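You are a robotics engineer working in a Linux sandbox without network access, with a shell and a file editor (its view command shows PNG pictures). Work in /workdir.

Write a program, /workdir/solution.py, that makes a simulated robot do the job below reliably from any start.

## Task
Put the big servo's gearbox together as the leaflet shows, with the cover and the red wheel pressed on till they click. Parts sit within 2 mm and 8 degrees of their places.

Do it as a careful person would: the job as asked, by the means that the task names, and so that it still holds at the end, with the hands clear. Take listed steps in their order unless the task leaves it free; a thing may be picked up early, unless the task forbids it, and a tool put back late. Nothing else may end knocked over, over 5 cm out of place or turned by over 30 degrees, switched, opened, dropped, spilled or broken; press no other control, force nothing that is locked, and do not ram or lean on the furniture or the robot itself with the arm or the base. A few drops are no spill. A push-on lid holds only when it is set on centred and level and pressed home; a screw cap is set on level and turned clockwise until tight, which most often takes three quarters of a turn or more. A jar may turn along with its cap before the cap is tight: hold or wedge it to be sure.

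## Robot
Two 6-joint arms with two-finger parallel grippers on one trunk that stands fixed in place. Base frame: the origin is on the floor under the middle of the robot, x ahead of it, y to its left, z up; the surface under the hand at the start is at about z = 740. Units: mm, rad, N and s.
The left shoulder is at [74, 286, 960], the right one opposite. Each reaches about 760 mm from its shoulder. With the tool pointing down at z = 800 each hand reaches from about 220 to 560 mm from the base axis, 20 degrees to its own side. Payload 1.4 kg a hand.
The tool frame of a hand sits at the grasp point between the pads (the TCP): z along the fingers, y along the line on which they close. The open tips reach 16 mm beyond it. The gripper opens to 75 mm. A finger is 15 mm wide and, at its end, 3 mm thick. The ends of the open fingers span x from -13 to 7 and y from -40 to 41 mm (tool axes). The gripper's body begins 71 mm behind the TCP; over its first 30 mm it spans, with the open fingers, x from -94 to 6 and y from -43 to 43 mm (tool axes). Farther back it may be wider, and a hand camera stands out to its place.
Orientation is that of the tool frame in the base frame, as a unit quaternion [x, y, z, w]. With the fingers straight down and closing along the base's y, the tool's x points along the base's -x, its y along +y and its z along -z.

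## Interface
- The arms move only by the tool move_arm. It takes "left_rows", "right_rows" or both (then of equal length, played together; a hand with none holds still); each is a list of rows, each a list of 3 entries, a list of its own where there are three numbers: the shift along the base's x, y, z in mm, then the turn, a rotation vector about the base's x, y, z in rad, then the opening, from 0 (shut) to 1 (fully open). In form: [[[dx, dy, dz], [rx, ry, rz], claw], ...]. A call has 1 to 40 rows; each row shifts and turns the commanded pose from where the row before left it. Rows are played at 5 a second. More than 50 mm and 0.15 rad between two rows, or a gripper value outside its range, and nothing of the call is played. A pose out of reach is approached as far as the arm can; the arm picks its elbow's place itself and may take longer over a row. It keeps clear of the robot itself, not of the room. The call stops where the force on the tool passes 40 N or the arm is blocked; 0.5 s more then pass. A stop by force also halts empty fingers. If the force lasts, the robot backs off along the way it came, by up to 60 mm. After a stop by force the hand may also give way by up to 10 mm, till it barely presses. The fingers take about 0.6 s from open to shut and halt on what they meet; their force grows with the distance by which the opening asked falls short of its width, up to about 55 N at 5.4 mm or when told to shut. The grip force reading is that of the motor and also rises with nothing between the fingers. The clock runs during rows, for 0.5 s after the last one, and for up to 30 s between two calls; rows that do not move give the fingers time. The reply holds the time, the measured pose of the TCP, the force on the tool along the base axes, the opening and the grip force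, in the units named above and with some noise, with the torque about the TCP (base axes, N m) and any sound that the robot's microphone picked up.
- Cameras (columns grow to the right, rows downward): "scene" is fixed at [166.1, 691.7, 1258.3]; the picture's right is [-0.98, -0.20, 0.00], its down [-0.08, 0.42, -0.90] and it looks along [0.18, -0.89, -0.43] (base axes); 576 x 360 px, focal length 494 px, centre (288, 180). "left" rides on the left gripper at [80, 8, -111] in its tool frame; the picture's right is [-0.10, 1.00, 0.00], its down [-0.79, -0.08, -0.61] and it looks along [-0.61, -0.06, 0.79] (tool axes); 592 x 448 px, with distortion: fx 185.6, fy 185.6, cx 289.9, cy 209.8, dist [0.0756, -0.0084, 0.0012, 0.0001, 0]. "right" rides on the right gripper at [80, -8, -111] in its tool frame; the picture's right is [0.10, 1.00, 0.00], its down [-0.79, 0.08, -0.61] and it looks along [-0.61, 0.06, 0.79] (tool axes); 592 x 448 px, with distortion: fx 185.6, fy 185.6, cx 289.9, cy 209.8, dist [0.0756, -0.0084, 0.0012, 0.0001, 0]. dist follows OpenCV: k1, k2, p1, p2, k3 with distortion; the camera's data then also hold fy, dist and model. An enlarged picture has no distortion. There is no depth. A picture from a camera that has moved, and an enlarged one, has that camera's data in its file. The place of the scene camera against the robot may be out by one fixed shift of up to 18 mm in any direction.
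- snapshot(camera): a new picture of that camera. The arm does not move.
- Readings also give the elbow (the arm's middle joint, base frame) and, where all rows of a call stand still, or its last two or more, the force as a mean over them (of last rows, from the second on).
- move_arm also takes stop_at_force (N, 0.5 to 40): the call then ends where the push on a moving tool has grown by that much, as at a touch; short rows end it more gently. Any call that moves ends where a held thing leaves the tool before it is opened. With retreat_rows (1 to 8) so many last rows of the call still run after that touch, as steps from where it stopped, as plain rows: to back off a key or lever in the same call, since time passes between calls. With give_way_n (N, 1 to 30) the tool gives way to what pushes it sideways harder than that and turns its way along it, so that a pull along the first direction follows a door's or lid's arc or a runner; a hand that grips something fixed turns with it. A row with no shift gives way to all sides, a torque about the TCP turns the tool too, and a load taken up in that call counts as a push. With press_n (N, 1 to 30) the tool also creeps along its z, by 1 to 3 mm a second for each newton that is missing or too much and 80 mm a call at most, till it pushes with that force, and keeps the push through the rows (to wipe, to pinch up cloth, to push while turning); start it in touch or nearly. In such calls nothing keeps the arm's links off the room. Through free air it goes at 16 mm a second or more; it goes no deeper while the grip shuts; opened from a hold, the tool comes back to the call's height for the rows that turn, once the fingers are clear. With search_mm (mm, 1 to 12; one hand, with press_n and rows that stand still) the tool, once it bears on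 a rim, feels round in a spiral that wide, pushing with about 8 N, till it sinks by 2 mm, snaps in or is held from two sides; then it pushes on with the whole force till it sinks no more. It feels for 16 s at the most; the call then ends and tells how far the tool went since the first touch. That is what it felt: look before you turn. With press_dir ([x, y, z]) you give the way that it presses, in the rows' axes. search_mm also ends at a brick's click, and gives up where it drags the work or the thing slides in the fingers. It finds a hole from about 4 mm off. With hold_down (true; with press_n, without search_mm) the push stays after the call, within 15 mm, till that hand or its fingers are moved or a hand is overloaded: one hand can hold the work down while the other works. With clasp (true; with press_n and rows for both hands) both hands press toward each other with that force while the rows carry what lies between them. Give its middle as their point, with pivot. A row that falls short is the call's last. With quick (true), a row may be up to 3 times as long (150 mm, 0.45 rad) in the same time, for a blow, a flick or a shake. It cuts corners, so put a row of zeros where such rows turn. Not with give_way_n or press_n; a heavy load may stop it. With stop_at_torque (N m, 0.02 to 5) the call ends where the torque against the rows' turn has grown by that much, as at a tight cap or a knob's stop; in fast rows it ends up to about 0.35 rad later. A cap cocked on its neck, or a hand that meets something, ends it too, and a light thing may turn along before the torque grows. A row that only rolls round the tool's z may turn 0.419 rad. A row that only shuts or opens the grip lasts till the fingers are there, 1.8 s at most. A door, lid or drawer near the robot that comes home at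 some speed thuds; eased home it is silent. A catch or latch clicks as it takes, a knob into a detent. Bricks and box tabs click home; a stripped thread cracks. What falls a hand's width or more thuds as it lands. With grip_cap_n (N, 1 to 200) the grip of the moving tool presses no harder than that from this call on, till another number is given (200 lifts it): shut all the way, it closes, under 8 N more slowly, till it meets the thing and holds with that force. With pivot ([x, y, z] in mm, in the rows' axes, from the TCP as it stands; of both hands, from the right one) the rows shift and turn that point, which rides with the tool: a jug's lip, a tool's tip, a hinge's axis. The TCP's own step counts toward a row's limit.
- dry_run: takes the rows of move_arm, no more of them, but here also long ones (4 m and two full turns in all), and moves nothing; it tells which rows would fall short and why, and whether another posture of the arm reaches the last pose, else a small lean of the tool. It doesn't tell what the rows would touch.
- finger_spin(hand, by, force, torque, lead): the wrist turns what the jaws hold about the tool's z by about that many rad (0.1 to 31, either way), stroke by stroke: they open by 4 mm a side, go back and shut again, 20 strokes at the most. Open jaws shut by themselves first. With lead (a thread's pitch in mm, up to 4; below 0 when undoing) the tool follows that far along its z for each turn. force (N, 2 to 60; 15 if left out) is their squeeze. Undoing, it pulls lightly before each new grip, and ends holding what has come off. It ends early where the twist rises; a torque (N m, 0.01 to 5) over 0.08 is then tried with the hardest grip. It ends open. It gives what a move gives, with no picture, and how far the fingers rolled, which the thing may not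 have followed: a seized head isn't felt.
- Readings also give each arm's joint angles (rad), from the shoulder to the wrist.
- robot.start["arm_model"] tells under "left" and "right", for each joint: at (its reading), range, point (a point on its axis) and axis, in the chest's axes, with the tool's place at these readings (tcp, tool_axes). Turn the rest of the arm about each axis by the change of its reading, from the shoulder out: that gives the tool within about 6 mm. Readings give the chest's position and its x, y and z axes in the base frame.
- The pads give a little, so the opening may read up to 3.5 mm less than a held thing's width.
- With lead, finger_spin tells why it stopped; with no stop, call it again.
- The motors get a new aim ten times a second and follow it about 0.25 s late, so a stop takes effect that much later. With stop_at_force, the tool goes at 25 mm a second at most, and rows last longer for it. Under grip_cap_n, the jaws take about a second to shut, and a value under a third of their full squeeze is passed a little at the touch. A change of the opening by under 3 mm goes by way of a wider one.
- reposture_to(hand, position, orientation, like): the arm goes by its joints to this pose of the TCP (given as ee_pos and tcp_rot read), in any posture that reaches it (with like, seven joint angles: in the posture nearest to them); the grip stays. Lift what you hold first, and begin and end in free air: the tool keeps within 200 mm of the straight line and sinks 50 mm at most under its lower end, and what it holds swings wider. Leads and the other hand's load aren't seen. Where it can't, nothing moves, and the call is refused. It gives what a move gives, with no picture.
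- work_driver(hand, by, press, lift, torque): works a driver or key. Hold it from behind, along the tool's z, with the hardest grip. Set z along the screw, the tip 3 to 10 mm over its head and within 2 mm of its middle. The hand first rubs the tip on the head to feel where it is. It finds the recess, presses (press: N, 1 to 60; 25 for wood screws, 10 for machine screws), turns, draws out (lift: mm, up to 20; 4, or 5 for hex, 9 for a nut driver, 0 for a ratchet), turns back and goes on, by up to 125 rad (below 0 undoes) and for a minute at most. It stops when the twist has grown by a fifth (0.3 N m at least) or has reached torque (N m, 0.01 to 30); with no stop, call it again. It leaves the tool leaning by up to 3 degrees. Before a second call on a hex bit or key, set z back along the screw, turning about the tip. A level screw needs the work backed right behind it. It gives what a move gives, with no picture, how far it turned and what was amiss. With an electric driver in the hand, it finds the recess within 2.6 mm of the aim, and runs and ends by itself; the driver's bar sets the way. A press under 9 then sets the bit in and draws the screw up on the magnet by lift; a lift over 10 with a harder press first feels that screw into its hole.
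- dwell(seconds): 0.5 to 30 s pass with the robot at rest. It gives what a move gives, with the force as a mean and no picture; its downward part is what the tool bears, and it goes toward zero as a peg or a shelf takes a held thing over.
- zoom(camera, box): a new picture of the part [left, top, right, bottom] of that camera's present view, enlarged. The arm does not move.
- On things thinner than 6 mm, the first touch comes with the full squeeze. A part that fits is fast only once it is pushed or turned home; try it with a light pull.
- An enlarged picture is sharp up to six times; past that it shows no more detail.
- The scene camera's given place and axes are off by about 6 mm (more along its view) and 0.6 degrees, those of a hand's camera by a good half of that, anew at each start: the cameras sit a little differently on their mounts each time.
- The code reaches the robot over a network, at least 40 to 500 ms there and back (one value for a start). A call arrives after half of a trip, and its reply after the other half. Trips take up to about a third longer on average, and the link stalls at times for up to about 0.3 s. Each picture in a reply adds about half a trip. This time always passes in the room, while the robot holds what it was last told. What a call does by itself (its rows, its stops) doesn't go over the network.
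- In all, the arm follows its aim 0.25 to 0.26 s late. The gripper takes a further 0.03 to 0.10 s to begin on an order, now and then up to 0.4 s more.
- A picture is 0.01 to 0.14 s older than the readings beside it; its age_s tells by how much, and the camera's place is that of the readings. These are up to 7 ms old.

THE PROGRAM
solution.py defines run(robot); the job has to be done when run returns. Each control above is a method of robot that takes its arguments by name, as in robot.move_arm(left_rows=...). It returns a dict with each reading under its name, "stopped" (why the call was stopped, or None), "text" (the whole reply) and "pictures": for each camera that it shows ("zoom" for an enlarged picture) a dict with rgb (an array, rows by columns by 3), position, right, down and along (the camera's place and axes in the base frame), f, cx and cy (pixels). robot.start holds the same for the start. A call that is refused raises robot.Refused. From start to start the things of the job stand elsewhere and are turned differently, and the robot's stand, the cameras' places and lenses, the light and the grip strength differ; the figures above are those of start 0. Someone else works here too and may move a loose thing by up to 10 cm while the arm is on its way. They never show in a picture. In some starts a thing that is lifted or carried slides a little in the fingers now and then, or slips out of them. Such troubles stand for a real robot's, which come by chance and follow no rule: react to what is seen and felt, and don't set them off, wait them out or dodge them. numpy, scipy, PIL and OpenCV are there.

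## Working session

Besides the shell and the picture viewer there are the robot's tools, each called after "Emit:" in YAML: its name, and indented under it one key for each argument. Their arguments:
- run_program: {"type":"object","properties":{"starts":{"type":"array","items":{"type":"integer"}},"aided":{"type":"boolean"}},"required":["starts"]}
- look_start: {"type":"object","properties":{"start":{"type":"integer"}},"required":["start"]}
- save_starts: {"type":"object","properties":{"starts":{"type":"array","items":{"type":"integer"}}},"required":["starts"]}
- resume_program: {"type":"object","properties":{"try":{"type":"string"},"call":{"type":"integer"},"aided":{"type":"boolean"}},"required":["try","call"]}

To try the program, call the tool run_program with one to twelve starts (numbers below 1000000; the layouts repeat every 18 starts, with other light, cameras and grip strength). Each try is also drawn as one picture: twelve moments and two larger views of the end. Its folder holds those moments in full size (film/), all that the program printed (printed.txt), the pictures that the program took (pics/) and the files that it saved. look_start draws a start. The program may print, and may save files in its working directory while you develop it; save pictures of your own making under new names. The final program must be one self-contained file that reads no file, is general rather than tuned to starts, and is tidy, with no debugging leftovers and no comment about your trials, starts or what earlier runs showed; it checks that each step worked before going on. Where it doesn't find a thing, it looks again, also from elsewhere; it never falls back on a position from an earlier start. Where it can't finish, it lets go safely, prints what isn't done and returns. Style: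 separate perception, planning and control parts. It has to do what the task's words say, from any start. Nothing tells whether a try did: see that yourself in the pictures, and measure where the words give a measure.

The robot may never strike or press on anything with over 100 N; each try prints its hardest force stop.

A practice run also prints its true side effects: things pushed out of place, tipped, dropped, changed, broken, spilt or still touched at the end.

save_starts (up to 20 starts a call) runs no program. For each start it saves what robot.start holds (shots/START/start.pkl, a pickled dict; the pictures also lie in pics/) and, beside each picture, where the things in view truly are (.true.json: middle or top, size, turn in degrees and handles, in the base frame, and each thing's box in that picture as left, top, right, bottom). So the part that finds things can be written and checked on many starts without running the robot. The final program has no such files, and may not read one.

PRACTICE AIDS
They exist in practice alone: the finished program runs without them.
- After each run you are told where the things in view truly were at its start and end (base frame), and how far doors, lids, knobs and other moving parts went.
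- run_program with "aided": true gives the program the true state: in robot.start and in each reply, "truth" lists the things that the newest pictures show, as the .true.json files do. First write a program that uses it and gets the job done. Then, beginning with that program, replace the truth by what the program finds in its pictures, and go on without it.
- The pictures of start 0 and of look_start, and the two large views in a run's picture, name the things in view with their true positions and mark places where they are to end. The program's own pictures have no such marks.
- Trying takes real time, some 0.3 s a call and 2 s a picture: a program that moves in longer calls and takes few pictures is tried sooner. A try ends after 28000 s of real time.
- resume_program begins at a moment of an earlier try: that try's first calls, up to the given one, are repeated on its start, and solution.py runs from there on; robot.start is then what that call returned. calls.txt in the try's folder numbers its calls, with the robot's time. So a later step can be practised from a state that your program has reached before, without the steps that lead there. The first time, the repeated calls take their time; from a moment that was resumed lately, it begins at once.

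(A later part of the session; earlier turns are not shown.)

```bash
cd /workdir && cat src/b_tracker.py src/c_models.py
```

```text
# ======================================================================================
# Perception: fitting the outline of a model to an enlarged picture
# ======================================================================================

CHANNELS = {"light": (1 / 3, 1 / 3, 1 / 3), "blue": (-1, 0, 1), "brass": (0.6, 0.4, -1), "red": (1, -0.5, -0.5)}
LIGHTER = {("screw", "plate"), ("ring", "cover"), ("nylon", "bench"), ("nylon", "plate"), ("nylon", "case")}
DARKER = {("plate", "bench"), ("cover", "bench"), ("cover", "deck"), ("cover", "nylon"), ("finger", "bench"),
          ("pin", "deck"), ("hole", "ring"), ("bore", "nylon")}
CHANNEL_NAMES = list(CHANNELS)


def contrast(inside, outside):
    """The channel and the sign of the step between two materials, or None if it is unreliable."""
    if outside == "finger":
        return None
    if (inside, outside) == ("hole", "red"):
        return CHANNEL_NAMES.index("red"), -1
    for colour in ("blue", "red", "brass"):
        if (inside == colour) != (outside == colour):
            return CHANNEL_NAMES.index(colour), 1 if inside == colour else -1
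    if (inside, outside) in LIGHTER:
        return 0, 1
    return (0, -1) if (inside, outside) in DARKER else None


class Picture:
    """A picture with its lens. camera is the pose that the robot reports for it."""

    def __init__(self, data):
        self.rgb = np.asarray(data["rgb"], np.float32)
        self.size = np.array(self.rgb.shape[1::-1])
        self.focal = float(data["f"])
        self.centre = np.array([data["cx"], data["cy"]]) - 0.5
        self.distortion = np.array(data.get("dist", np.zeros(5)), float)
        axes = np.array([data["right"], data["down"], data["along"]]).T
        self.camera = pose(data["position"], Rotation.from_matrix(axes).as_matrix())
        self._planes = {}

    def project(self, points):
        """The pixels of points that are given in the camera's axes."""
        flat = points[..., :2] / np.maximum(points[..., 2:], 1e-3)
        if self.distortion.any():
            r2 = np.minimum(np.sum(flat ** 2, -1, keepdims=True), 5.0)
            flat = flat * (1 + self.distortion[0] * r2 + self.distortion[1] * r2 ** 2)
        return flat * self.focal + self.centre

    def plane(self, channel, blur=0.8):
        if (channel, blur) not in self._planes:
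            mixed = self.rgb @ np.array(CHANNELS[CHANNEL_NAMES[channel]], np.float32)
            self._planes[channel, blur] = cv2.GaussianBlur(mixed, (0, 0), blur)
        return self._planes[channel, blur]

    def slope(self, channel, blur, border):
        """The direction of the channel's gradient, fading where it is weak, with a border of zeros."""
        if (channel, blur, border) not in self._planes:
            plane = self.plane(channel, blur)
            slope = np.array([cv2.Sobel(plane, -1, 1, 0), cv2.Sobel(plane, -1, 0, 1)]) / 8
            slope /= np.sqrt(np.sum(slope ** 2, 0) + (7 / blur) ** 2)
            self._planes[channel, blur, border] = np.pad(slope, ((0, 0), (border, border), (border, border)))
        return self._planes[channel, blur, border]

    def sample(self, channel, pixels, blur=0.8):
        pixels = np.asarray(pixels, np.float32)
        return cv2.remap(self.plane(channel, blur), pixels[..., 0], pixels[..., 1], cv2.INTER_CUBIC,
                         borderMode=cv2.BORDER_REPLICATE)


class Edges:
    """The outline points of a model that a picture should show, with the contrast due at each."""

    def __init__(self, picture, solids, place, others=(), spacing=1.5):
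        self.picture = picture
        eye = inverse(place)[:3, 3]
        outlines = [solid.outline(eye, spacing) for solid in solids]
        points, outward = (np.vstack(part) for part in zip(*outlines))
        owner = np.repeat(np.arange(len(solids)), [len(p) for p, _ in outlines])
        bodies = [(solid, place) for solid in solids] + list(others)
        materials = [solid.material for solid, _ in bodies] + ["bench"]
        shifts = np.array([-0.1, -0.6, 0.1, 0.6, 1.6])
        rays = apply(place, (points + shifts[:, None, None] * outward).reshape(-1, 3))
        depth = [solid.hit(inverse(t)[:3, 3], rays @ t[:3, :3]) for solid, t in bodies]
        depth = np.array(depth + [np.full(len(rays), 1e6)]).reshape(len(materials), len(shifts), -1)
        toothed = np.array([isinstance(solid, Cog) for solid in solids])[owner]
        depth[owner[toothed], :, toothed] = np.array([0.999, 0.999, np.inf, np.inf, np.inf])
        first = depth.argmin(0)
        near_finger = (np.array(materials)[first] == "finger") & (np.array(materials)[owner] != "finger")
        rule = np.zeros((len(points), 2), int)
        for k in np.flatnonzero((first[0] == owner) & ~near_finger.any(0)):
            inside, deeper, outside, farther = (materials[i] for i in first[:4, k])
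            if toothed[k]:
                rule[k] = (0, 1) if first[1, k] == owner[k] and inside == "nylon" else (0, 0)
                rule[k] = (CHANNEL_NAMES.index("brass"), 1) if first[1, k] == owner[k] and inside == "brass" else rule[k]
            elif inside == deeper and contrast(inside, outside) == contrast(inside, farther):
                rule[k] = contrast(inside, outside) or (0, 0)
        pixels = picture.project(apply(place, points))
        keep = (rule[:, 1] != 0) & (pixels > 4).all(1) & (pixels < picture.size - 5).all(1)
        self.points, self.outward, self.owner, self.toothed = points[keep], outward[keep], owner[keep], toothed[keep]
        self.channel, self.sign = rule[keep].T

    def __len__(self):
        return len(self.points)

    def seen(self, place):
        """The pixels of the points and the outward normals there."""
        pixels = self.picture.project(apply(place, self.points))
        return pixels, unit(self.picture.project(apply(place, self.points + 0.01 * self.outward)) - pixels)

    def search(self, place, reach, blur=0.8):
        """The strongest fitting step across each point: its pixel, the normal and its strength."""
        pixels, normals = self.seen(place)
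        steps = np.arange(-reach - 1, reach + 1.01, 0.5)
        line = pixels[:, None] + normals[:, None] * steps[:, None]
        profile = np.zeros(line.shape[:2], np.float32)
        for channel in np.unique(self.channel):
            profile[self.channel == channel] = self.picture.sample(channel, line[self.channel == channel], blur)
        slope, steps = (profile[:, :-2] - profile[:, 2:]) * self.sign[:, None], steps[1:-1]
        row = np.arange(len(self))
        k = (slope * (1 - 0.4 * (steps / reach) ** 2))[:, 1:-1].argmax(1) + 1
        for _ in range(2):
            k = np.clip(k + (slope[row, k + 1] > slope[row, k]) - (slope[row, k - 1] > slope[row, k]), 1, len(steps) - 2)
        before, peak, after = slope[row, k - 1], slope[row, k], slope[row, k + 1]
        at = steps[k] + 0.5 * np.clip(0.5 * (before - after) / np.minimum(before - 2 * peak + after, -1e-6), -1, 1)
        return pixels + normals * at[:, None], normals, np.where((peak >= before) & (peak >= after), peak, 0)

    def jacobian(self, place, normals):
        """How far each point moves along its normal for a nudge of the model."""
        q = apply(place, self.points)
        pull = np.c_[normals, -np.sum(normals * q[:, :2], 1) / q[:, 2]] * self.picture.focal / q[:, 2:]
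        pull = pull @ place[:3, :3]
        return np.c_[pull, np.cross(self.points, pull)]

    def best_shift(self, place, reach, blur):
        """The model moved across the view to where its outline fits best, and the score there."""
        if len(self) < 12:
            return place, -1.0
        pixels, normals = self.seen(place)
        pixels = np.clip(pixels, 0, self.picture.size - 1)
        span = 2 * reach + 1
        score = np.zeros((span, span), np.float32)
        for channel in np.unique(self.channel):
            slope = self.picture.slope(channel, blur, reach)
            mine = self.channel == channel
            for (u, v), (a, b) in zip(pixels[mine].round().astype(int), normals[mine] * self.sign[mine, None]):
                score -= a * slope[0, v:v + span, u:u + span] + b * slope[1, v:v + span, u:u + span]
        v, u = np.unravel_index(score.argmax(), score.shape)
        scale = apply(place, self.points)[:, 2].mean() / self.picture.focal
        return pose([(u - reach) * scale, (v - reach) * scale, 0]) @ place, score.max() / len(self)


class Fit:
    """A model's pose in the camera's axes, the share of its outline found there and its weight matrix."""

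    def __init__(self, place, share=0.0, weight=None, count=0):
        self.place, self.share, self.count = place, share, count
        self.weight = np.zeros((6, 6)) if weight is None else weight


def refine(picture, solids, place, others, spread, reaches, anchor=None, blur=0.8, spacing=1.5):
    """Moves a model onto the nearest edges, held to the anchor pose by the given standard deviations."""
    anchor = place if anchor is None else anchor
    prior = np.diag(1 / np.square(spread))
    fit = Fit(place)
    for reach in reaches:
        edges = Edges(picture, solids, place, others, spacing)
        if len(edges) < 12:
            return Fit(place)
        target, normals, strength = edges.search(place, reach, blur)
        found = strength > 1.6 / blur
        for round_ in range(4):
            miss = np.sum((target - picture.project(apply(place, edges.points))) * normals, 1)
            jacobian = edges.jacobian(place, normals)
            scale = max(reach / (2 + 1.5 * round_), 0.6)
            weighted = jacobian.T * found / (1 + (miss / scale) ** 2) ** 2 / (2 * scale) ** 2
            step = np.linalg.solve(weighted @ jacobian + prior, weighted @ miss + prior @ offset(place, anchor))
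            place = nudged(place, step)
        fit = Fit(place, np.mean(found & (np.abs(miss) < 1.2)), weighted @ jacobian, len(edges))
    return fit


def match(picture, model, guesses, others, spread, slack, enough=0.85):
    """The best fit of a model near any of the guessed poses, which may be off by slack mm across the view."""
    scale = picture.focal / guesses[0][2, 3]
    reach = int(min(slack * scale + 2, 200))
    blur = max(model.grain * scale, 0.8)
    near = [int(np.ceil(share * blur + 1)) for share in (2.5, 1.8, 1.0)] + [2]
    far = [3 * near[0], 2 * near[0]] + near

    def shifted(place):
        return Edges(picture, model.solids, place, others, model.spacing).best_shift(place, reach, blur)

    def starts():
        first = shifted(guesses[0])
        if first[1] > 0.45:
            yield first[0], near
        trials = [shifted(nudged(guess, [0, 0, 0, 0, 0, turn])) for guess in guesses for turn in model.turns]
        trials.sort(key=lambda trial: -trial[1])
        yield from [(trials[0][0], near), (trials[0][0], far)] + [(place, near) for place, _ in trials[1:4]]

    best = Fit(guesses[0])
    for place, reaches in starts():
        fit = refine(picture, model.solids, place, others, spread, reaches, spacing=model.spacing)
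        best = fit if fit.share > best.share else best
        if best.share > enough:
            break
    return best


# ======================================================================================
# Perception: the shapes of the servo, its parts and the fingers
# ======================================================================================

BENCH = 740.0
DECK = 51.2
MIDDLE_PIN, OUTPUT_PIN = 9.0, -10.1


class Model:
    """Solids in a frame whose origin is the middle of the underside.

    grain is the size of the finest detail that the search has to tell apart, and turns are the
    trial angles that cover one period of the teeth or holes.
    """

    def __init__(self, name, solids, grain, turns=(0.0,), spacing=1.0):
        self.name, self.solids, self.grain, self.turns, self.spacing = name, solids, grain, turns, spacing
        points = np.vstack([solid.points for solid in solids])
        self.height = points[:, 2].max()
        self.radius = np.linalg.norm(points[:, :2], axis=1).max()

    def at(self, place):
        return [(solid, place) for solid in self.solids]


def around(period, count):
    return tuple(wrap(np.arange(count) * period / count, period))


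def servo_solids():
    solids = [block("plate", 56.05, 32, 0, 7.1, 1), block("case", 35, 19, 7.1, 23.7, 0.76),
              block("blue", 35, 18.96, 23.72, 44.93, 0.76), block("deck", 31.88, 15.72, 44.93, DECK, 1.57),
              lathe("brass", [(3.13, DECK), (3.13, 54.8)], 25.15),
              lathe("pin", [(2.44, DECK), (2.44, 59.0), (1.2, 61.0)], OUTPUT_PIN),
              lathe("pin", [(1.74, DECK), (1.74, 60.1), (1.0, 61.8)], MIDDLE_PIN)]
    solids += [block("case", 3.5, 14.3, 7.1, 25.3, 1, x) for x in (-38.5, 38.5)]
    return solids + [lathe("screw", [(3.06, 7.1), (3.06, 7.4)], x, y, 12) for x in (-48.2, 48.2) for y in (-24.1, 24.1)]


def nylon_solids():
    return [Cog("nylon", 52, 12.40, 13.42, 0, 3.6), lathe("nylon", [(5.45, 3.6), (5.45, 12.0)]),
            lathe("bore", [(2.0, 12.0), (2.0, 12.1)])]


def brass_solids():
    return [Cog("brass", 50, 13.52, 14.45, 4.78, 10.5, 0.5, 0.42, True), lathe("brass", [(4.43, 0), (4.43, 21.0)]),
            lathe("pin", [(3.49, 21.0), (3.49, 25.45), (2.36, 27.55)])]


def cover_solids():
    return [block("cover", 35, 18.9, 0, 22.15, 1.16), lathe("ring", [(7.9, 22.1), (7.9, 22.6)], OUTPUT_PIN, sides=32),
            lathe("hole", [(5.05, 22.6), (5.05, 22.65)], OUTPUT_PIN, sides=32)]


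def wheel_solids():
    holes = [(0, 0, 1.5)] + [(11 * np.cos(a), 11 * np.sin(a), 1.3) for a in np.arange(12) * np.pi / 6]
    return ([lathe("red", [(15, 6.9), (15, 11)], sides=48), lathe("red", [(7.35, 0), (7.35, 6.9)])]
            + [lathe("hole", [(r, 11), (r, 11.1)], x, y, 8) for x, y, r in holes])


SERVO = Model("servo", servo_solids(), 0.6, spacing=1.5)
NYLON = Model("nylon gear", nylon_solids(), 0.16, around(2 * np.pi / 52, 3))
BRASS = Model("output gear", brass_solids(), 0.16, around(2 * np.pi / 50, 3))
COVER = Model("cover", cover_solids(), 0.6)
WHEEL = Model("red wheel", wheel_solids(), 0.35, around(np.pi / 6, 6))

FINGERTIP, PAD_MIDDLE = 16.0, -2.0
FINGER_SECTIONS = [  # z, front x, back x, then y beyond half the opening: inner and outer front, outer and inner back
    (FINGERTIP, 4.46, -8.33, -0.1, 2.8, 2.8, 0.0), (-11.28, 4.69, -32.23, 0.44, 7.52, 3.17, 0.87),
    (-46.29, 4.46, -59.66, 2.3, 22.28, 16.62, 2.6), (-62.0, 6.5, -90.0, 3.1, 23.9, 23.9, 5.2)]


def fingers(width):
    """Both fingers in the tool frame."""
    rims = [[(x, width / 2 + y, z) for x, y in zip((front, front, back, back), ys)] for z, front, back, *ys in FINGER_SECTIONS]
    return Model("fingers", [Solid("finger", np.array(a + b) * [1, side, 1]) for side in (1, -1) for a, b in zip(rims, rims[1:])], 0.6)
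```

```bash
cd /workdir && cat src/d_kinematics.py src/e_eyes.py
```

```text
# ======================================================================================
# Perception: where the hands and their cameras truly are
# ======================================================================================

SIDES = ("left", "right")
JOINTS = [0, 1, 3, 4, 5, 6]


class Chain:
    """The six joints of one arm."""

    def __init__(self, start, side):
        model = start["arm_model"][side]
        chest = pose(start["chest position"], Rotation.from_matrix(np.array(start["chest axes"], float).T).as_matrix())
        self.home = np.array(model["at"])[JOINTS]
        self.range = np.array(model["range"])[JOINTS]
        self.points = apply(chest, np.array(model["point"])[JOINTS])
        self.axes = unit(np.array(model["axis"])[JOINTS] @ chest[:3, :3].T)
        self.tool = chest @ pose(model["tcp"], Rotation.from_matrix(np.array(model["tool_axes"]).T).as_matrix())

    def links(self, joints):
        """The tool's pose, and a point on each joint's axis with that axis."""
        frame, points, axes = np.eye(4), [], []
        for point, axis, turn in zip(self.points, self.axes, joints - self.home):
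            points.append(apply(frame, point))
            axes.append(frame[:3, :3] @ axis)
            rotation = rot_matrix(axis * turn)
            frame = frame @ pose(point - rotation @ point, rotation)
        return frame @ self.tool, np.array(points), np.array(axes)

    def forward(self, joints):
        return self.links(joints)[0]

    def jacobian(self, joints, point=None):
        """The tool's pose, and the shift of a point on it with its turn, in base axes, per rad of each joint."""
        tool, points, axes = self.links(joints)
        point = tool[:3, 3] if point is None else point
        return tool, np.vstack([np.cross(axes, point - points).T, axes.T])

    def solve(self, target, joints):
        """The joint angles for a tool pose, found from the given ones, or None if it is out of reach."""
        joints = np.array(joints, float)
        scale = np.array([1, 1, 1, 200, 200, 200])
        for _ in range(30):
            tool, jacobian = self.jacobian(joints)
            miss = np.r_[target[:3, 3] - tool[:3, 3], rot_vector(target[:3, :3] @ tool[:3, :3].T)] * scale
            if np.abs(miss).max() < 0.01:
                return joints
            jacobian *= scale[:, None]
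            step = np.linalg.solve(jacobian.T @ jacobian + np.eye(6), jacobian.T @ miss)
            joints += step * min(1, 0.4 / np.abs(step).max())
        return None

    def blend(self, reading, joints):
        """The joint angles that agree best with a reading of the tool's pose and the coarser one of the joints."""
        tool, jacobian = self.jacobian(joints)
        trust = 1 / np.array([0.1] * 3 + [0.001] * 3)
        miss = np.r_[reading[:3, 3] - tool[:3, 3], rot_vector(reading[:3, :3] @ tool[:3, :3].T)] * trust
        jacobian *= trust[:, None]
        return joints + np.linalg.solve(jacobian.T @ jacobian + np.eye(6) / 0.001 ** 2, jacobian.T @ miss)

    def margin(self, joints):
        """How far the joints are from their nearest stop."""
        return min((joints - self.range[:, 0]).min(), (self.range[:, 1] - joints).min())


def tool_reading(reply, side):
    return pose(reply[side + "_ee_pos"], Rotation.from_quat(reply[side + "_tcp_rot"]).as_matrix())


class Calibration:
    """Estimates each joint's zero error, each camera's mount and the servo's place from all sightings."""

    SPREAD = np.r_[[0.05] * 6, [3.0] * 3, [0.007] * 3]
    ARM_NOISE = np.diag(np.square([0.7, 0.7, 0.7, 0.004, 0.004, 0.004]))
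    FINGER_NOISE = np.diag(np.square([0.2, 0.2, 0.2, 0.003, 0.003, 0.003]))

    def __init__(self, start):
        self.chains = {side: Chain(start, side) for side in SIDES}
        self.given_mounts = {side: inverse(tool_reading(start, side)) @ Picture(start["pictures"][side]).camera for side in SIDES}
        self.errors = {side: np.zeros(12) for side in SIDES}
        self.servo = None
        self.sightings = []

    def zeros(self, side):
        return self.errors[side][:6]

    def mount(self, side):
        return nudged(self.given_mounts[side], self.errors[side][6:])

    def tool(self, side, joints):
        return self.chains[side].forward(joints + self.zeros(side))

    def camera(self, side, joints):
        return self.tool(side, joints) @ self.mount(side)

    def add(self, side, joints, fit, of_servo):
        """Takes in a sighting of the servo or of the hand's own fingers."""
        noise = np.linalg.inv(fit.weight + np.diag([1e-2] * 3 + [1e2] * 3)) + (self.ARM_NOISE if of_servo else self.FINGER_NOISE)
        self.sightings.append((side, joints, fit.place, np.linalg.inv(noise), of_servo))
        if of_servo and self.servo is None:
            seen = self.camera(side, joints) @ fit.place
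            self.servo = upright([seen[0, 3], seen[1, 3], BENCH], yaw_of(seen))
        for _ in range(3):
            self._improve()

    def _improve(self):
        values = np.r_[self.errors["left"], self.errors["right"], 0, 0, 0 if self.servo is None else self.servo[2, 3] - BENCH, 0]
        normal = np.diag(1 / np.square(np.r_[self.SPREAD, self.SPREAD, 100, 100, 1.0, 1]))
        pull = -normal @ values
        for side, joints, place, weight, of_servo in self.sightings:
            first = 12 * SIDES.index(side)
            jacobian = np.zeros((6, 28))
            turn = place[:3, :3].T
            jacobian[:3, first + 6:first + 12] = turn @ np.c_[np.eye(3), np.cross(np.eye(3), place[:3, 3]).T]
            jacobian[3:, first + 9:first + 12] = turn
            if of_servo:
                seen = self.camera(side, joints) @ place
                arm = self.chains[side].jacobian(joints + self.zeros(side), seen[:3, 3])[1]
                jacobian[:, first:first + 6] = np.vstack([seen[:3, :3].T @ arm[:3], seen[:3, :3].T @ arm[3:]])
                jacobian[[0, 1, 2, 5], [24, 25, 26, 27]] = -1
                miss = offset(seen, self.servo)
            else:
                miss = offset(self.mount(side) @ place, np.eye(4))
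            weight = weight / (1 + miss @ weight @ miss / 40)
            normal += jacobian.T @ weight @ jacobian
            pull += jacobian.T @ weight @ miss
        step = np.linalg.solve(normal, pull)
        self.errors = {"left": self.errors["left"] + step[:12], "right": self.errors["right"] + step[12:24]}
        if self.servo is not None:
            self.servo = nudged(self.servo, np.r_[step[24:27], 0, 0, step[27]])


# ======================================================================================
# Perception: looking at things with the hand cameras
# ======================================================================================

class View:
    """One enlarged picture, with the arm's state at that moment."""

    def __init__(self, picture, side, joints, width, calibration):
        self.picture, self.side, self.joints, self.calibration = picture, side, joints, calibration
        self.fingers = fingers(width)

    @property
    def camera(self):
        return self.calibration.camera(self.side, self.joints)

    @property
    def tool(self):
        return self.calibration.tool(self.side, self.joints)

    def fit(self, model, guesses, others, spread, slack, enough=0.85):
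        """Matches a model near any of the guessed poses. others are (model, pose) pairs that may hide it."""
        into_camera = inverse(self.camera)
        hiding = self.fingers.at(into_camera @ self.tool)
        for other, place in others:
            hiding += other.at(into_camera @ place)
        return match(self.picture, model, [into_camera @ guess for guess in guesses], hiding, spread, slack, enough)

    def along_sight(self, place, depths):
        """The pose moved toward or away from the camera by each of depths."""
        ray = unit(place[:3, 3] - self.camera[:3, 3])
        return [pose(ray * depth) @ place for depth in depths]


class Eyes:
    def __init__(self, robot, calibration):
        self.robot, self.calibration = robot, calibration
        self.lenses = {side: Picture(robot.start["pictures"][side]) for side in SIDES}

    def _view(self, arm, data):
        picture = Picture(data)
        joints = arm.chain.solve(picture.camera @ inverse(self.calibration.given_mounts[arm.side]), arm.joints)
        arm.joints = arm.joints if joints is None else joints
        return View(picture, arm.side, arm.joints, arm.width, self.calibration)

    def wide(self, arm):
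        return self._view(arm, self.robot.snapshot(camera=arm.side)["pictures"][arm.side])

    def close(self, arm, points, border=8.0):
        """An enlarged picture that holds the given points with a border of that many mm."""
        lens = self.lenses[arm.side]
        points = apply(inverse(arm.camera), np.atleast_2d(points))
        pixels = lens.project(points)
        extent = np.ptp(pixels, axis=0) + 2 * border * lens.focal / max(points[:, 2].mean(), 50)
        half = lens.size / 2 * np.clip((extent / lens.size).max(), 1 / 6, 0.8)
        centre = np.clip((pixels.min(0) + pixels.max(0)) / 2 + 0.5, half, lens.size - half)
        box = np.r_[centre - half, centre + half].tolist()
        return self._view(arm, self.robot.zoom(camera=arm.side, box=box)["pictures"]["zoom"])

    def learn_mount(self, arm):
        """Finds the camera's true place on the hand from the look of the open fingers."""
        corners = [[x, side * (arm.width / 2 + y), z] for side in (1, -1) for x, y, z in ((0, 3, FINGERTIP), (5, 10, -25))]
        view = self.close(arm, apply(arm.tool, corners))
        fit = match(view.picture, view.fingers, [inverse(self.calibration.mount(arm.side))], (), Calibration.SPREAD[[6, 7, 8, 9, 10, 11]], 12)
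        if fit.share > 0.6:
            self.calibration.add(arm.side, view.joints, fit, False)
        return fit.share > 0.6

    def learn_servo(self, view, guesses, others=(), slack=6.0):
        """The servo's pose as this view shows it, or None. A good sighting also improves the calibration."""
        fit = view.fit(SERVO, guesses, others, (10, 10, 10, 0.06, 0.06, 0.1), slack)
        if fit.share < 0.65 or fit.count < 60:
            return None
        self.calibration.add(view.side, view.joints, fit, True)
        return view.camera @ fit.place


def corners_of(model, place):
    points = np.vstack([solid.points for solid in model.solids])
    return apply(place, points[::2])
```

```bash
cd /workdir && cat src/f_arm.py exp/base.py exp/job0.py exp/e7.py tools/debug.py
```

```text
# ======================================================================================
# Control: one arm with its gripper
# ======================================================================================

FULL_OPENING = 75.0
DOWN = np.diag([-1.0, 1.0, -1.0])
WAIST, SHOULDER, ELBOW, WRIST_PITCH, WRIST_YAW, WRIST_ROLL = range(6)


def hand_pose(position, yaw, pitch=0.0):
    """Fingers down, with the wrist on the side that yaw points to. pitch swings the tips toward the camera."""
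    return pose(position, rot_matrix([0, 0, yaw]) @ rot_matrix([0, pitch, 0]) @ DOWN)


class Unreachable(Exception):
    pass


class Arm:
    """Moves an arm in the calibrated frame.

    Each joint is a spring between its aim and its angle, held by friction. trail has, for either
    direction, how far the aim is ahead of a sliding joint; it is learnt as the arm moves.
    """

    STIFFNESS = 1000.0 * np.array([80, 80, 80, 10, 10, 10])
    FRICTION = np.array([0.006, 0.027, 0.019, 0.015, 0.013, 0.017])
    BREAKAWAY = np.array([0.012, 0.040, 0.030, 0.015, 0.015, 0.022])

    def __init__(self, robot, side, calibration):
        self.robot, self.side, self.calibration = robot, side, calibration
        self.chain = calibration.chains[side]
        self.aim = self.chain.home.copy()
        self.trail = np.array([-self.FRICTION, self.FRICTION])
        self.opening = FULL_OPENING
        self.note(robot.start)
        self.rest = self.joints

    def note(self, reply):
        rough = np.array(reply[self.side + "_joint angles"])[JOINTS]
        self.joints = self.chain.blend(tool_reading(reply, self.side), rough)
        self.width = reply[self.side + "_grip_width"]
        self.force = np.array(reply.get(self.side + "_mean force", reply[self.side + "_wrist_force"]), float)
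        self.reply = reply

    @property
    def tool(self):
        return self.calibration.tool(self.side, self.joints)

    @property
    def camera(self):
        return self.calibration.camera(self.side, self.joints)

    def jacobian(self, point):
        return self.chain.jacobian(self.joints + self.calibration.zeros(self.side), point)[1]

    def lead(self, direction):
        """How far the aim has to be ahead of joints that slide in the given direction (-1 to 1 each)."""
        return self.trail.mean(0) + np.asarray(direction) * (self.trail[1] - self.trail[0]) / 2

    def joints_for(self, target, near=None):
        """The joint readings at which the tool is at target, or None."""
        zeros = self.calibration.zeros(self.side)
        if near is None:
            near = self.natural(target)
        joints = self.chain.solve(target, near + zeros)
        return None if joints is None or self.chain.margin(joints - zeros) < 0.04 else joints - zeros

    def natural(self, target):
        """Elbow-up joint angles that face target, with the wrist turned to its yaw."""
        reach = target[:3, 3] - self.chain.points[0]
        home = self.chain.tool[:3, 3] - self.chain.points[0]
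        swing = wrap(np.arctan2(reach[1], reach[0]) - np.arctan2(home[1], home[0]))
        roll = yaw_of(target) - yaw_of(self.chain.tool) - swing
        joints = np.array([self.chain.home[0] + swing * np.sign(self.chain.axes[0, 2]), 0.7, 1.4, 1.0, np.pi / 2, 0])
        joints[5] = wrap(self.chain.home[5] + roll * np.sign(self.chain.axes[5, 2]))
        return joints

    def goal_for(self, target):
        goal = self.joints_for(target)
        if goal is None:
            raise Unreachable(f"the {self.side} arm cannot reach {target[:3, 3].round()}")
        return goal

    def within_reach(self, target):
        """The target, with the fingers leaning away from the shoulder as far as it takes to reach it."""
        across = unit(np.cross(target[:3, 3] - self.chain.points[0], [0, 0, 1]))
        for lean in np.arange(0, 0.9, 0.05):
            leaning = pose(target[:3, 3], rot_matrix(across * lean) @ target[:3, :3])
            joints = self.joints_for(leaning)
            if joints is not None and self.chain.margin(joints) > 0.1:
                return leaning
        return target

    def play(self, path, opening=None, **options):
        """Commands the joint angles of path, one row each, or more where a row would be too long."""
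        self.opening = self.opening if opening is None else float(np.clip(opening, 0, FULL_OPENING))
        aims = [self.aim]
        for aim in np.clip(path, self.chain.range[:, 0] + 0.002, self.chain.range[:, 1] - 0.002):
            step = offset(self.chain.forward(aims[-1]), self.chain.forward(aim))
            count = int(max(np.linalg.norm(step[:3]) / 46, np.linalg.norm(step[3:]) / 0.14)) + 1
            aims += list(np.linspace(aims[-1], aim, count + 1)[1:])
        for first in range(0, len(aims) - 1, 40):
            poses = [self.chain.forward(aim) for aim in aims[first:first + 41]]
            rows = [[(b[:3, 3] - a[:3, 3]).tolist(), rot_vector(b[:3, :3] @ a[:3, :3].T).tolist(), self.opening / FULL_OPENING]
                    for a, b in zip(poses, poses[1:])]
            self.note(self.robot.move_arm(**{self.side + "_rows": rows}, **options))
            self.aim = aims[first + len(rows)]
            if self.reply["stopped"]:
                break
        return self.reply

    def line(self, start, goal, step):
        """Joint angles that take the tool along a straight line, easing in and out."""
        a, b = self.chain.forward(start), self.chain.forward(goal)
        shift, sweep = b[:3, 3] - a[:3, 3], np.abs(goal - start)
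        count = int(max(np.linalg.norm(shift) / step, sweep[WAIST] / 0.12, np.linalg.norm(offset(a, b)[3:]) / 0.125)) + 3
        speeds = np.minimum(np.minimum(np.arange(count) + 1, np.arange(count, 0, -1)), 3.0)
        path = []
        for share in np.cumsum(speeds) / speeds.sum():
            near = start + share * (goal - start)
            joints = self.chain.solve(pose(a[:3, 3] + share * shift, self.chain.forward(near)[:3, :3]), near)
            path.append(near if joints is None or self.chain.margin(joints) < 0.02 else joints)
        return path

    def go(self, *targets, opening=None, step=40.0, free=True):
        """Takes the tool through the targets in straight lines, with the aim led ahead by the friction."""
        path, start = [], self.joints
        for target in targets:
            line = self.line(start, self.goal_for(target), step)
            travel = line[-1] - ([start] + line)[len(line) // 2 - 1]
            lead = self.lead(np.sign(travel) * (np.abs(travel) > 0.003))
            path += [joints + lead for joints in [start] + line]
            start = line[-1]
        self.play(path, opening)
        self.rest = self.joints
        if free and not self.reply["stopped"]:
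            for joint in np.flatnonzero(np.abs(travel) > 0.012):
                way = int(travel[joint] > 0)
                change = self.aim[joint] - self.joints[joint] - self.trail[way, joint]
                self.trail[way, joint] += 0.3 * np.clip(change, -0.015, 0.015)

    def grip(self, opening, rows=5, **options):
        """Moves the fingers while the joints rest in the middle of their friction."""
        return self.play([self.rest + self.lead(0)] * rows, opening, **options)

    def turns_for(self, point, shift, yaw=0.0):
        """The turns of shoulder and wrist that shift a point of the hand and turn it about the vertical."""
        used = [SHOULDER, WRIST_PITCH, WRIST_YAW, WRIST_ROLL]
        turns = np.zeros(6)
        turns[used] = np.linalg.solve(self.jacobian(point)[np.ix_([0, 1, 2, 5], used)], np.r_[shift, yaw])
        return turns

    def creep(self, turns, enough):
        """Turns joints by less than they would jump when they break loose, with pulses that grow till they move."""
        goal, boost = self.joints + turns, np.zeros(6)
        for _ in range(6):
            before = self.joints
            left = (goal - before) * (turns != 0)
            way = np.sign(left) * (np.abs(left) > enough)
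            if not way.any():
                break
            aim = self.rest + self.lead(0)
            self.play([aim + way * (self.BREAKAWAY + boost + 1.5 * np.minimum(np.abs(left), 0.015)), aim])
            self.rest = np.where(way, self.joints, self.rest)
            progress = (self.joints - before) * way
            boost += np.where(progress < 0.3 * np.abs(left), 0.003, 0) * np.abs(way)
            boost[progress > np.abs(left)] = 0

    def ease(self, turns):
        """Slides joints by a little. If the hand is blocked, it pushes with a few newtons at most."""
        aim = np.where(turns, self.joints, self.rest) + self.lead(np.sign(turns)) + turns
        self.play([(self.aim + aim) / 2, aim])
        self.rest = np.where(turns, self.joints, self.rest)

    def push(self, point, force, rows=3):
        """Presses a point of the hand down with force. Each joint is wound up by its share, so the hand stays put."""
        wind_up = self.jacobian(point)[:3].T @ [0, 0, -force] / self.STIFFNESS
        aim = self.rest + wind_up + self.lead(np.eye(6)[SHOULDER])
        return self.play(list(np.linspace(self.aim, aim, rows + 1)[1:]) + [aim] * 2)

def st(a,tag):
    print(tag,f"#{_N[0]} t {a.reply['time']:.0f}",a.tool[:3,3],'e',(a.joints-a.aim)*1e3,'F',a.force,'w',a.width,a.reply[a.side+'_grasp_force'])
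def heading(a,p):
    d=np.array(p)[:2]-a.chain.points[0][:2]; return np.arctan2(d[1],d[0])
def setup(robot,guess):
    C=Calibration(robot.start); E=Eyes(robot,C); A={s:Arm(robot,s,C) for s in SIDES}
    for s,sg in(('left',1),('right',-1)):
        p=[260,400*sg,980]; A[s].go(hand_pose(p,heading(A[s],p)))
    for s,sg in(('left',1),('right',-1)):
        a=A[s]; S=guess if C.servo is None else C.servo
        for k,(dy,h,pitch) in enumerate([(0,130,0),(1.0,110,0),(-1.0,100,0),(0,100,-0.35)]):
            p=S[:3,3]+[0,0,h]; a.go(hand_pose(p,heading(a,p)+dy,pitch),rest=3); st(a,'look')
            if k==0: E.learn_mount(a)
            v=E.close(a,corners_of(SERVO,S),25 if k==0 else 10); E.learn_servo(v,[S],slack=25 if k==0 else 12); S=C.servo
        print(C.errors[s]*([1e3]*6+[1]*3+[1e3]*3),S[:3,3],yaw_of(S))
        p=[260,400*sg,980]; a.go(hand_pose(p,heading(a,p)))
    return C,E,A
def pick(E,a,M,P,yaw,tipz,opening):
    for k,h in enumerate((45,14)):
        T=hand_pose(P[:3,3]+[0,0,tipz+16+h],yaw)@pose([-PAD_MIDDLE,0,0]); a.settle(T,opening); st(a,'hover'); print(dg(T,a.tool))
        v=E.close(a,corners_of(M,P),20 if k==0 else 8); f=v.fit(M,v.along_sight(P,(0,-4,4)),(),(4,4,4,.02,.02,.1),20 if k==0 else 5); P=v.camera@f.place; print('part',P[:3,3],np.degrees(tilt_of(P)))
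        P=upright(P[:3,3],yaw_of(P))
    T=hand_pose(P[:3,3]+[0,0,tipz+16],yaw)@pose([-PAD_MIDDLE,0,0])
    for i in range(5):
        e=a.goal_for(T)-a.joints
        aim=a.aim+e*(1 if i==0 else 0.9); a.play(a.path_to(aim,6)+[aim]*2); st(a,'down'); print(dg(T,a.tool))
        if abs(offset(T,a.tool)[2])<0.8: break
    v=E.close(a,corners_of(M,P),12); f=v.fit(M,v.along_sight(P,(0,)),(),(2,2,2,.02,.02,.1),4); P=v.camera@f.place
    print('before',dg(DOWNP,inverse(a.tool)@P))
    a.grip(0,7,grip_cap_n=25); st(a,'shut'); H=inverse(a.tool)@P
    v=E.close(a,corners_of(M,P),12); f=v.fit(M,v.along_sight(P,(0,)),(),(2,2,2,.02,.02,.1),4); H=inverse(v.tool)@v.camera@f.place; print('held',dg(DOWNP,H))
    a.go(pose([0,0,110])@T,step=15,rest=3); st(a,'up'); P=a.tool@H
    v=E.close(a,corners_of(M,P),12); f=v.fit(M,v.along_sight(P,(0,)),(),(2,2,2,.02,.02,.1),4); H=inverse(v.tool)@v.camera@f.place; print('held',dg(DOWNP,H))
    return H
DOWNP=pose(rotation=DOWN)
BODY=np.array([[x,y,z] for x in(-35,35) for y in(-19,19) for z in(24,50)])
def both(E,a,M,H,S=None,inst=()):
    C=E.calibration; S=C.servo if S is None else S
    v=E.close(a,np.vstack([corners_of(M,a.tool@H),apply(S,BODY)]),4)
    f=v.fit(SERVO,[S],[(M,a.tool@H)]+[(m,S@p) for m,p in inst],(3,3,3,.02,.02,.02),6); S=v.camera@f.place
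    f=v.fit(M,[v.tool@H],[(SERVO,S)]+[(m,S@p) for m,p in inst],(2,2,2,.02,.02,.1),2,0.72); H=inverse(v.tool)@v.camera@f.place
    return S,H
class Part:
    def __init__(self, model, place, home, entry, tips, width, opening):
        self.model,self.place,self.home,self.entry,self.tips,self.width,self.opening=model,place,home,entry,tips,width,opening
P_NYLON=Part(NYLON,MIDDLE_PIN,52.2,63.0,5.5,8.2,30)
P_BRASS=Part(BRASS,OUTPUT_PIN,52.0,62.0,13.5,6.2,26)
P_COVER=Part(COVER,0,45,63.0,8,35.3,58)
P_WHEEL=Part(WHEEL,OUTPUT_PIN,72,80,3.5,27.3,48)
def pick2(E,a,part,P,yaw):
    M=part.model
    for k,h in enumerate((50,14)):
        if M is COVER: yaw=yaw+wrap(yaw_of(P)-yaw,np.pi)
        T=hand_pose(P[:3,3]+[0,0,part.tips+16+h],yaw)@pose([-PAD_MIDDLE,0,0]); a.go(T,opening=part.opening,step=40 if k==0 else 15); st(a,'hover'); print(dg(T,a.tool))
        v=E.close(a,corners_of(M,P),20 if k==0 else 8); f=v.fit(M,v.along_sight(P,(0,-4,4)),(),(4,4,4,.02,.02,.1),20 if k==0 else 5); P=v.camera@f.place; print('part',P[:3,3],np.degrees(tilt_of(P)),f.share)
        P=upright(P[:3,3],yaw_of(P))
    if M is COVER: yaw=yaw+wrap(yaw_of(P)-yaw,np.pi)
    T=hand_pose(P[:3,3]+[0,0,part.tips+16],yaw)@pose([-PAD_MIDDLE,0,0])
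    a.go(T,step=8,free=False); print('down',dg(T,a.tool))
    v=E.close(a,corners_of(M,P),12); f=v.fit(M,v.along_sight(P,(0,)),(),(2,2,2,.02,.02,.1),4); P=v.camera@f.place
    print('before',dg(DOWNP,inverse(a.tool)@P),f.share)
    a.grip(0,6,grip_cap_n=200); st(a,'shut'); H=inverse(a.tool)@P; H[1,3]=0
    a.go(a.within_reach(pose([0,0,110])@T),step=25); st(a,'up'); P=a.tool@H
    v=E.close(a,corners_of(M,P),12); f=v.fit(M,v.along_sight(P,(0,)),(),(2,2,2,.02,.02,.1),4); H=inverse(v.tool)@v.camera@f.place; print('held',dg(DOWNP,H),f.share)
    return H
def aim_pose(part,S,H,height,yaw):
    if part.model is COVER: return S@pose([0,0,height])@inverse(H)
    T=S@pose([part.place,0,height])@inverse(H); turn=wrap(yaw-yaw_of(T@pose(rotation=DOWN)))
    return S@upright([part.place,0,height],turn)@inverse(H)
def insert(E,a,part,H,yaw,inst):
    C=E.calibration; S=C.servo; M=part.model
    def look(tag):
        nonlocal S,H
        S,H=both(E,a,M,H,S,inst); P=a.tool@H; rel=inverse(S)@P
        print(tag,f'#{_N[0]} rel',rel[:3,3]-[part.place,0,0],'rot',np.degrees(rot_vector(rel[:3,:3])),'u',(a.aim-a.joints)*1e3,'F',a.force[2],'held',dg(DOWNP,H)[:5]); return P,rel
    a.go(a.within_reach(aim_pose(part,S,H,part.entry+30,yaw))); look('high')
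    a.go(aim_pose(part,S,H,part.entry+12,yaw),step=12); look('mid')
    a.go(aim_pose(part,S,H,part.entry+4,yaw),step=6,free=False); P,rel=look('low')
    stuck=0
    for i in range(16):
        z=rel[2,3]; inside=z<part.entry-2.5
        if stuck>=2 and inside: break
        goal=apply(S,[part.place,0,min(part.entry,z)]); dyaw=-yaw_of(rel) if M is COVER else 0
        turns=a.turns_for(P[:3,3],goal-P[:3,3],dyaw); lever=np.linalg.norm(a.jacobian(P[:3,3])[:3],axis=0); lever[5]=35 if M is COVER else 0
        off=turns*lever; print('      off',off)
        if z>part.entry+15 or np.abs(off[3:]).max()>6: raise RuntimeError('astray')
        if inside:
            t=a.turns_for(P[:3,3],[0,0,-5]); t[[WRIST_YAW,WRIST_ROLL]]=0; a.ease(t); P,rel=look('sink'); stuck=stuck+1 if z-rel[2,3]<0.7 else 0
        elif (np.abs(off[3:])>0.6).any():
            want=turns*(np.abs(off)>0.3); want[1]=0
            if z<part.entry+0.5: want[1]=-0.004
            n=_N[0]; a.creep(want,0.3/np.maximum(lever,1)); n=_N[0]-n; P0=rel; P,rel=look('tap'); got=a.turns_for(P[:3,3],S[:3,:3]@(rel[:3,3]-P0[:3,3]),wrap(yaw_of(rel)-yaw_of(P0))); print('      want',want*1e3,'got',got*1e3,n)
        else:
            a.ease(np.eye(6)[1]*(turns[1]+0.010)); P,rel=look('land')
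    if not inside: raise RuntimeError('not in')
    return S,H
def release(E,a,part,S,H,inst):
    P=inverse(S)@a.tool@H; T=a.tool; a.grip(part.opening-4); st(a,'open')
    for h in (0,35):
        if h: a.go(a.within_reach(pose([0,0,h])@T),step=15)
        S,H=both(E,a,part.model,inverse(a.tool)@S@P,S,inst); P=inverse(S)@a.tool@H; print('seated',dg(np.eye(4),P))
    return P
def truthpose(robot,name,dz):
    t=robot.truth[name]; return upright([t['centre'][0],t['centre'][1],BENCH],np.radians(t['yaw']))
VERBOSE=0
def pressing(E,a,part,S,H,inst,forces):
    q0=a.joints.copy(); p=(a.tool@H)[:3,3]
    for F in forces:
        a.push(p,F,1); T=a.tool
        S,H=both(E,a,part.model,H,S,inst); rel=inverse(S)@a.tool@H
        print('press',F,f'#{_N[0]}','F',a.force,'dq',(a.joints-q0)*1e3,'rel',dg(np.eye(4),rel),'held',dg(DOWNP,H)[:5],a.width)
    return S,H
def run(robot):
    robot=Spy(robot)
    try:
        C,E,A,H=restore(robot); a=A['left']; a.rest=a.joints; print(a.trail*1e3); inst=[(NYLON,pose([MIDDLE_PIN,0,52.2])),(BRASS,pose([OUTPUT_PIN,0,51]))]
        S,H=insert(E,a,P_COVER,H,0,inst); checkpoint((C,E,A,S,H))
        S,H=pressing(E,a,P_COVER,S,H,inst,(3,6,10,14,18,22,26,0))
        release(E,a,P_COVER,S,H,inst)
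        checkpoint((C,E,A))
    finally: flush()


# ---- development only ----
import pickle, time as _time
np.set_printoptions(precision=2, suppress=True, linewidth=200)
_LOG = []
_match = match
_N = [0]
VERBOSE = 1
def match(picture, model, guesses, others, spread, slack, enough=0.85):
    t = _time.process_time()
    fit = _match(picture, model, guesses, others, spread, slack, enough)
    _LOG.append(dict(kind='match', call=getattr(picture, 'call', 0), model=model.name, guesses=guesses, others=[(s.material, s.points, p) for s, p in others], spread=spread, slack=slack,
                     place=fit.place, share=fit.share, count=fit.count, weight=fit.weight))
    if VERBOSE or fit.share < 0.7: print(f"   fit#{getattr(picture, 'call', 0)} {model.name} share {fit.share:.2f} n {fit.count} moved", offset(guesses[0], fit.place) * [1, 1, 1, 57.3, 57.3, 57.3], f"{_time.process_time() - t:.1f}s")
    return fit
_pinit = Picture.__init__
def _pinit2(self, data):
    _pinit(self, data); self.call = _N[0]
Picture.__init__ = _pinit2
class Spy:
    def __init__(self, robot, first=0):
        self.robot = robot; self.start = robot.start; self.Refused = robot.Refused; _N[0] = first; self.truth = {}
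        for t in robot.start.get('truth', []): self.truth[t['name']] = t
    def __getattr__(self, name):
        def call(**kw):
            r = getattr(self.robot, name)(**kw); _N[0] += 1
            for t in r.get('truth', []) or []: self.truth[t['name']] = t
            _LOG.append(dict(kind=name, call=_N[0], kw=kw, reply={k: v for k, v in r.items() if k != 'pictures'}))
            if r.get('stopped'): print(f"   #{_N[0]} stopped:", r['stopped'])
            for line in r['text'].splitlines():
                if any(w in line.lower() for w in ('sound', 'heard', 'click', 'thud')): print(f"   #{_N[0]} text:", line)
            return r
        return call
def flush():
    pickle.dump(_LOG, open('log.pkl', 'wb'))
def dg(a, b):
    return offset(a, b) * [1, 1, 1, 57.3, 57.3, 57.3]
import io as _io, base64 as _b64, zlib as _zlib
class _P(pickle.Pickler):
    def persistent_id(self, o):
        if isinstance(o, Spy): return ('robot', '')
        if isinstance(o, (type, Model)) or type(o).__name__ in ('Part', 'function'):
            for k, v in globals().items():
                if v is o and k[0] != '_' and getattr(o, '__module__', __name__) == __name__: return ('global', k)
        if isinstance(o, np.ndarray) and o.size > 100000: return ('none', '')
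def checkpoint(obj):
    with open(f'state_{_N[0]}.pkl', 'wb') as f: _P(f).dump((_N[0], obj))
    print('checkpoint', _N[0])
def restore(robot):
    class U(pickle.Unpickler):
        def persistent_load(self, p): return robot if p[0] == 'robot' else None if p[0] == 'none' else globals()[p[1]]
    n, obj = U(_io.BytesIO(_zlib.decompress(_b64.b64decode(_STATE)))).load(); _N[0] = n
    return obj
```

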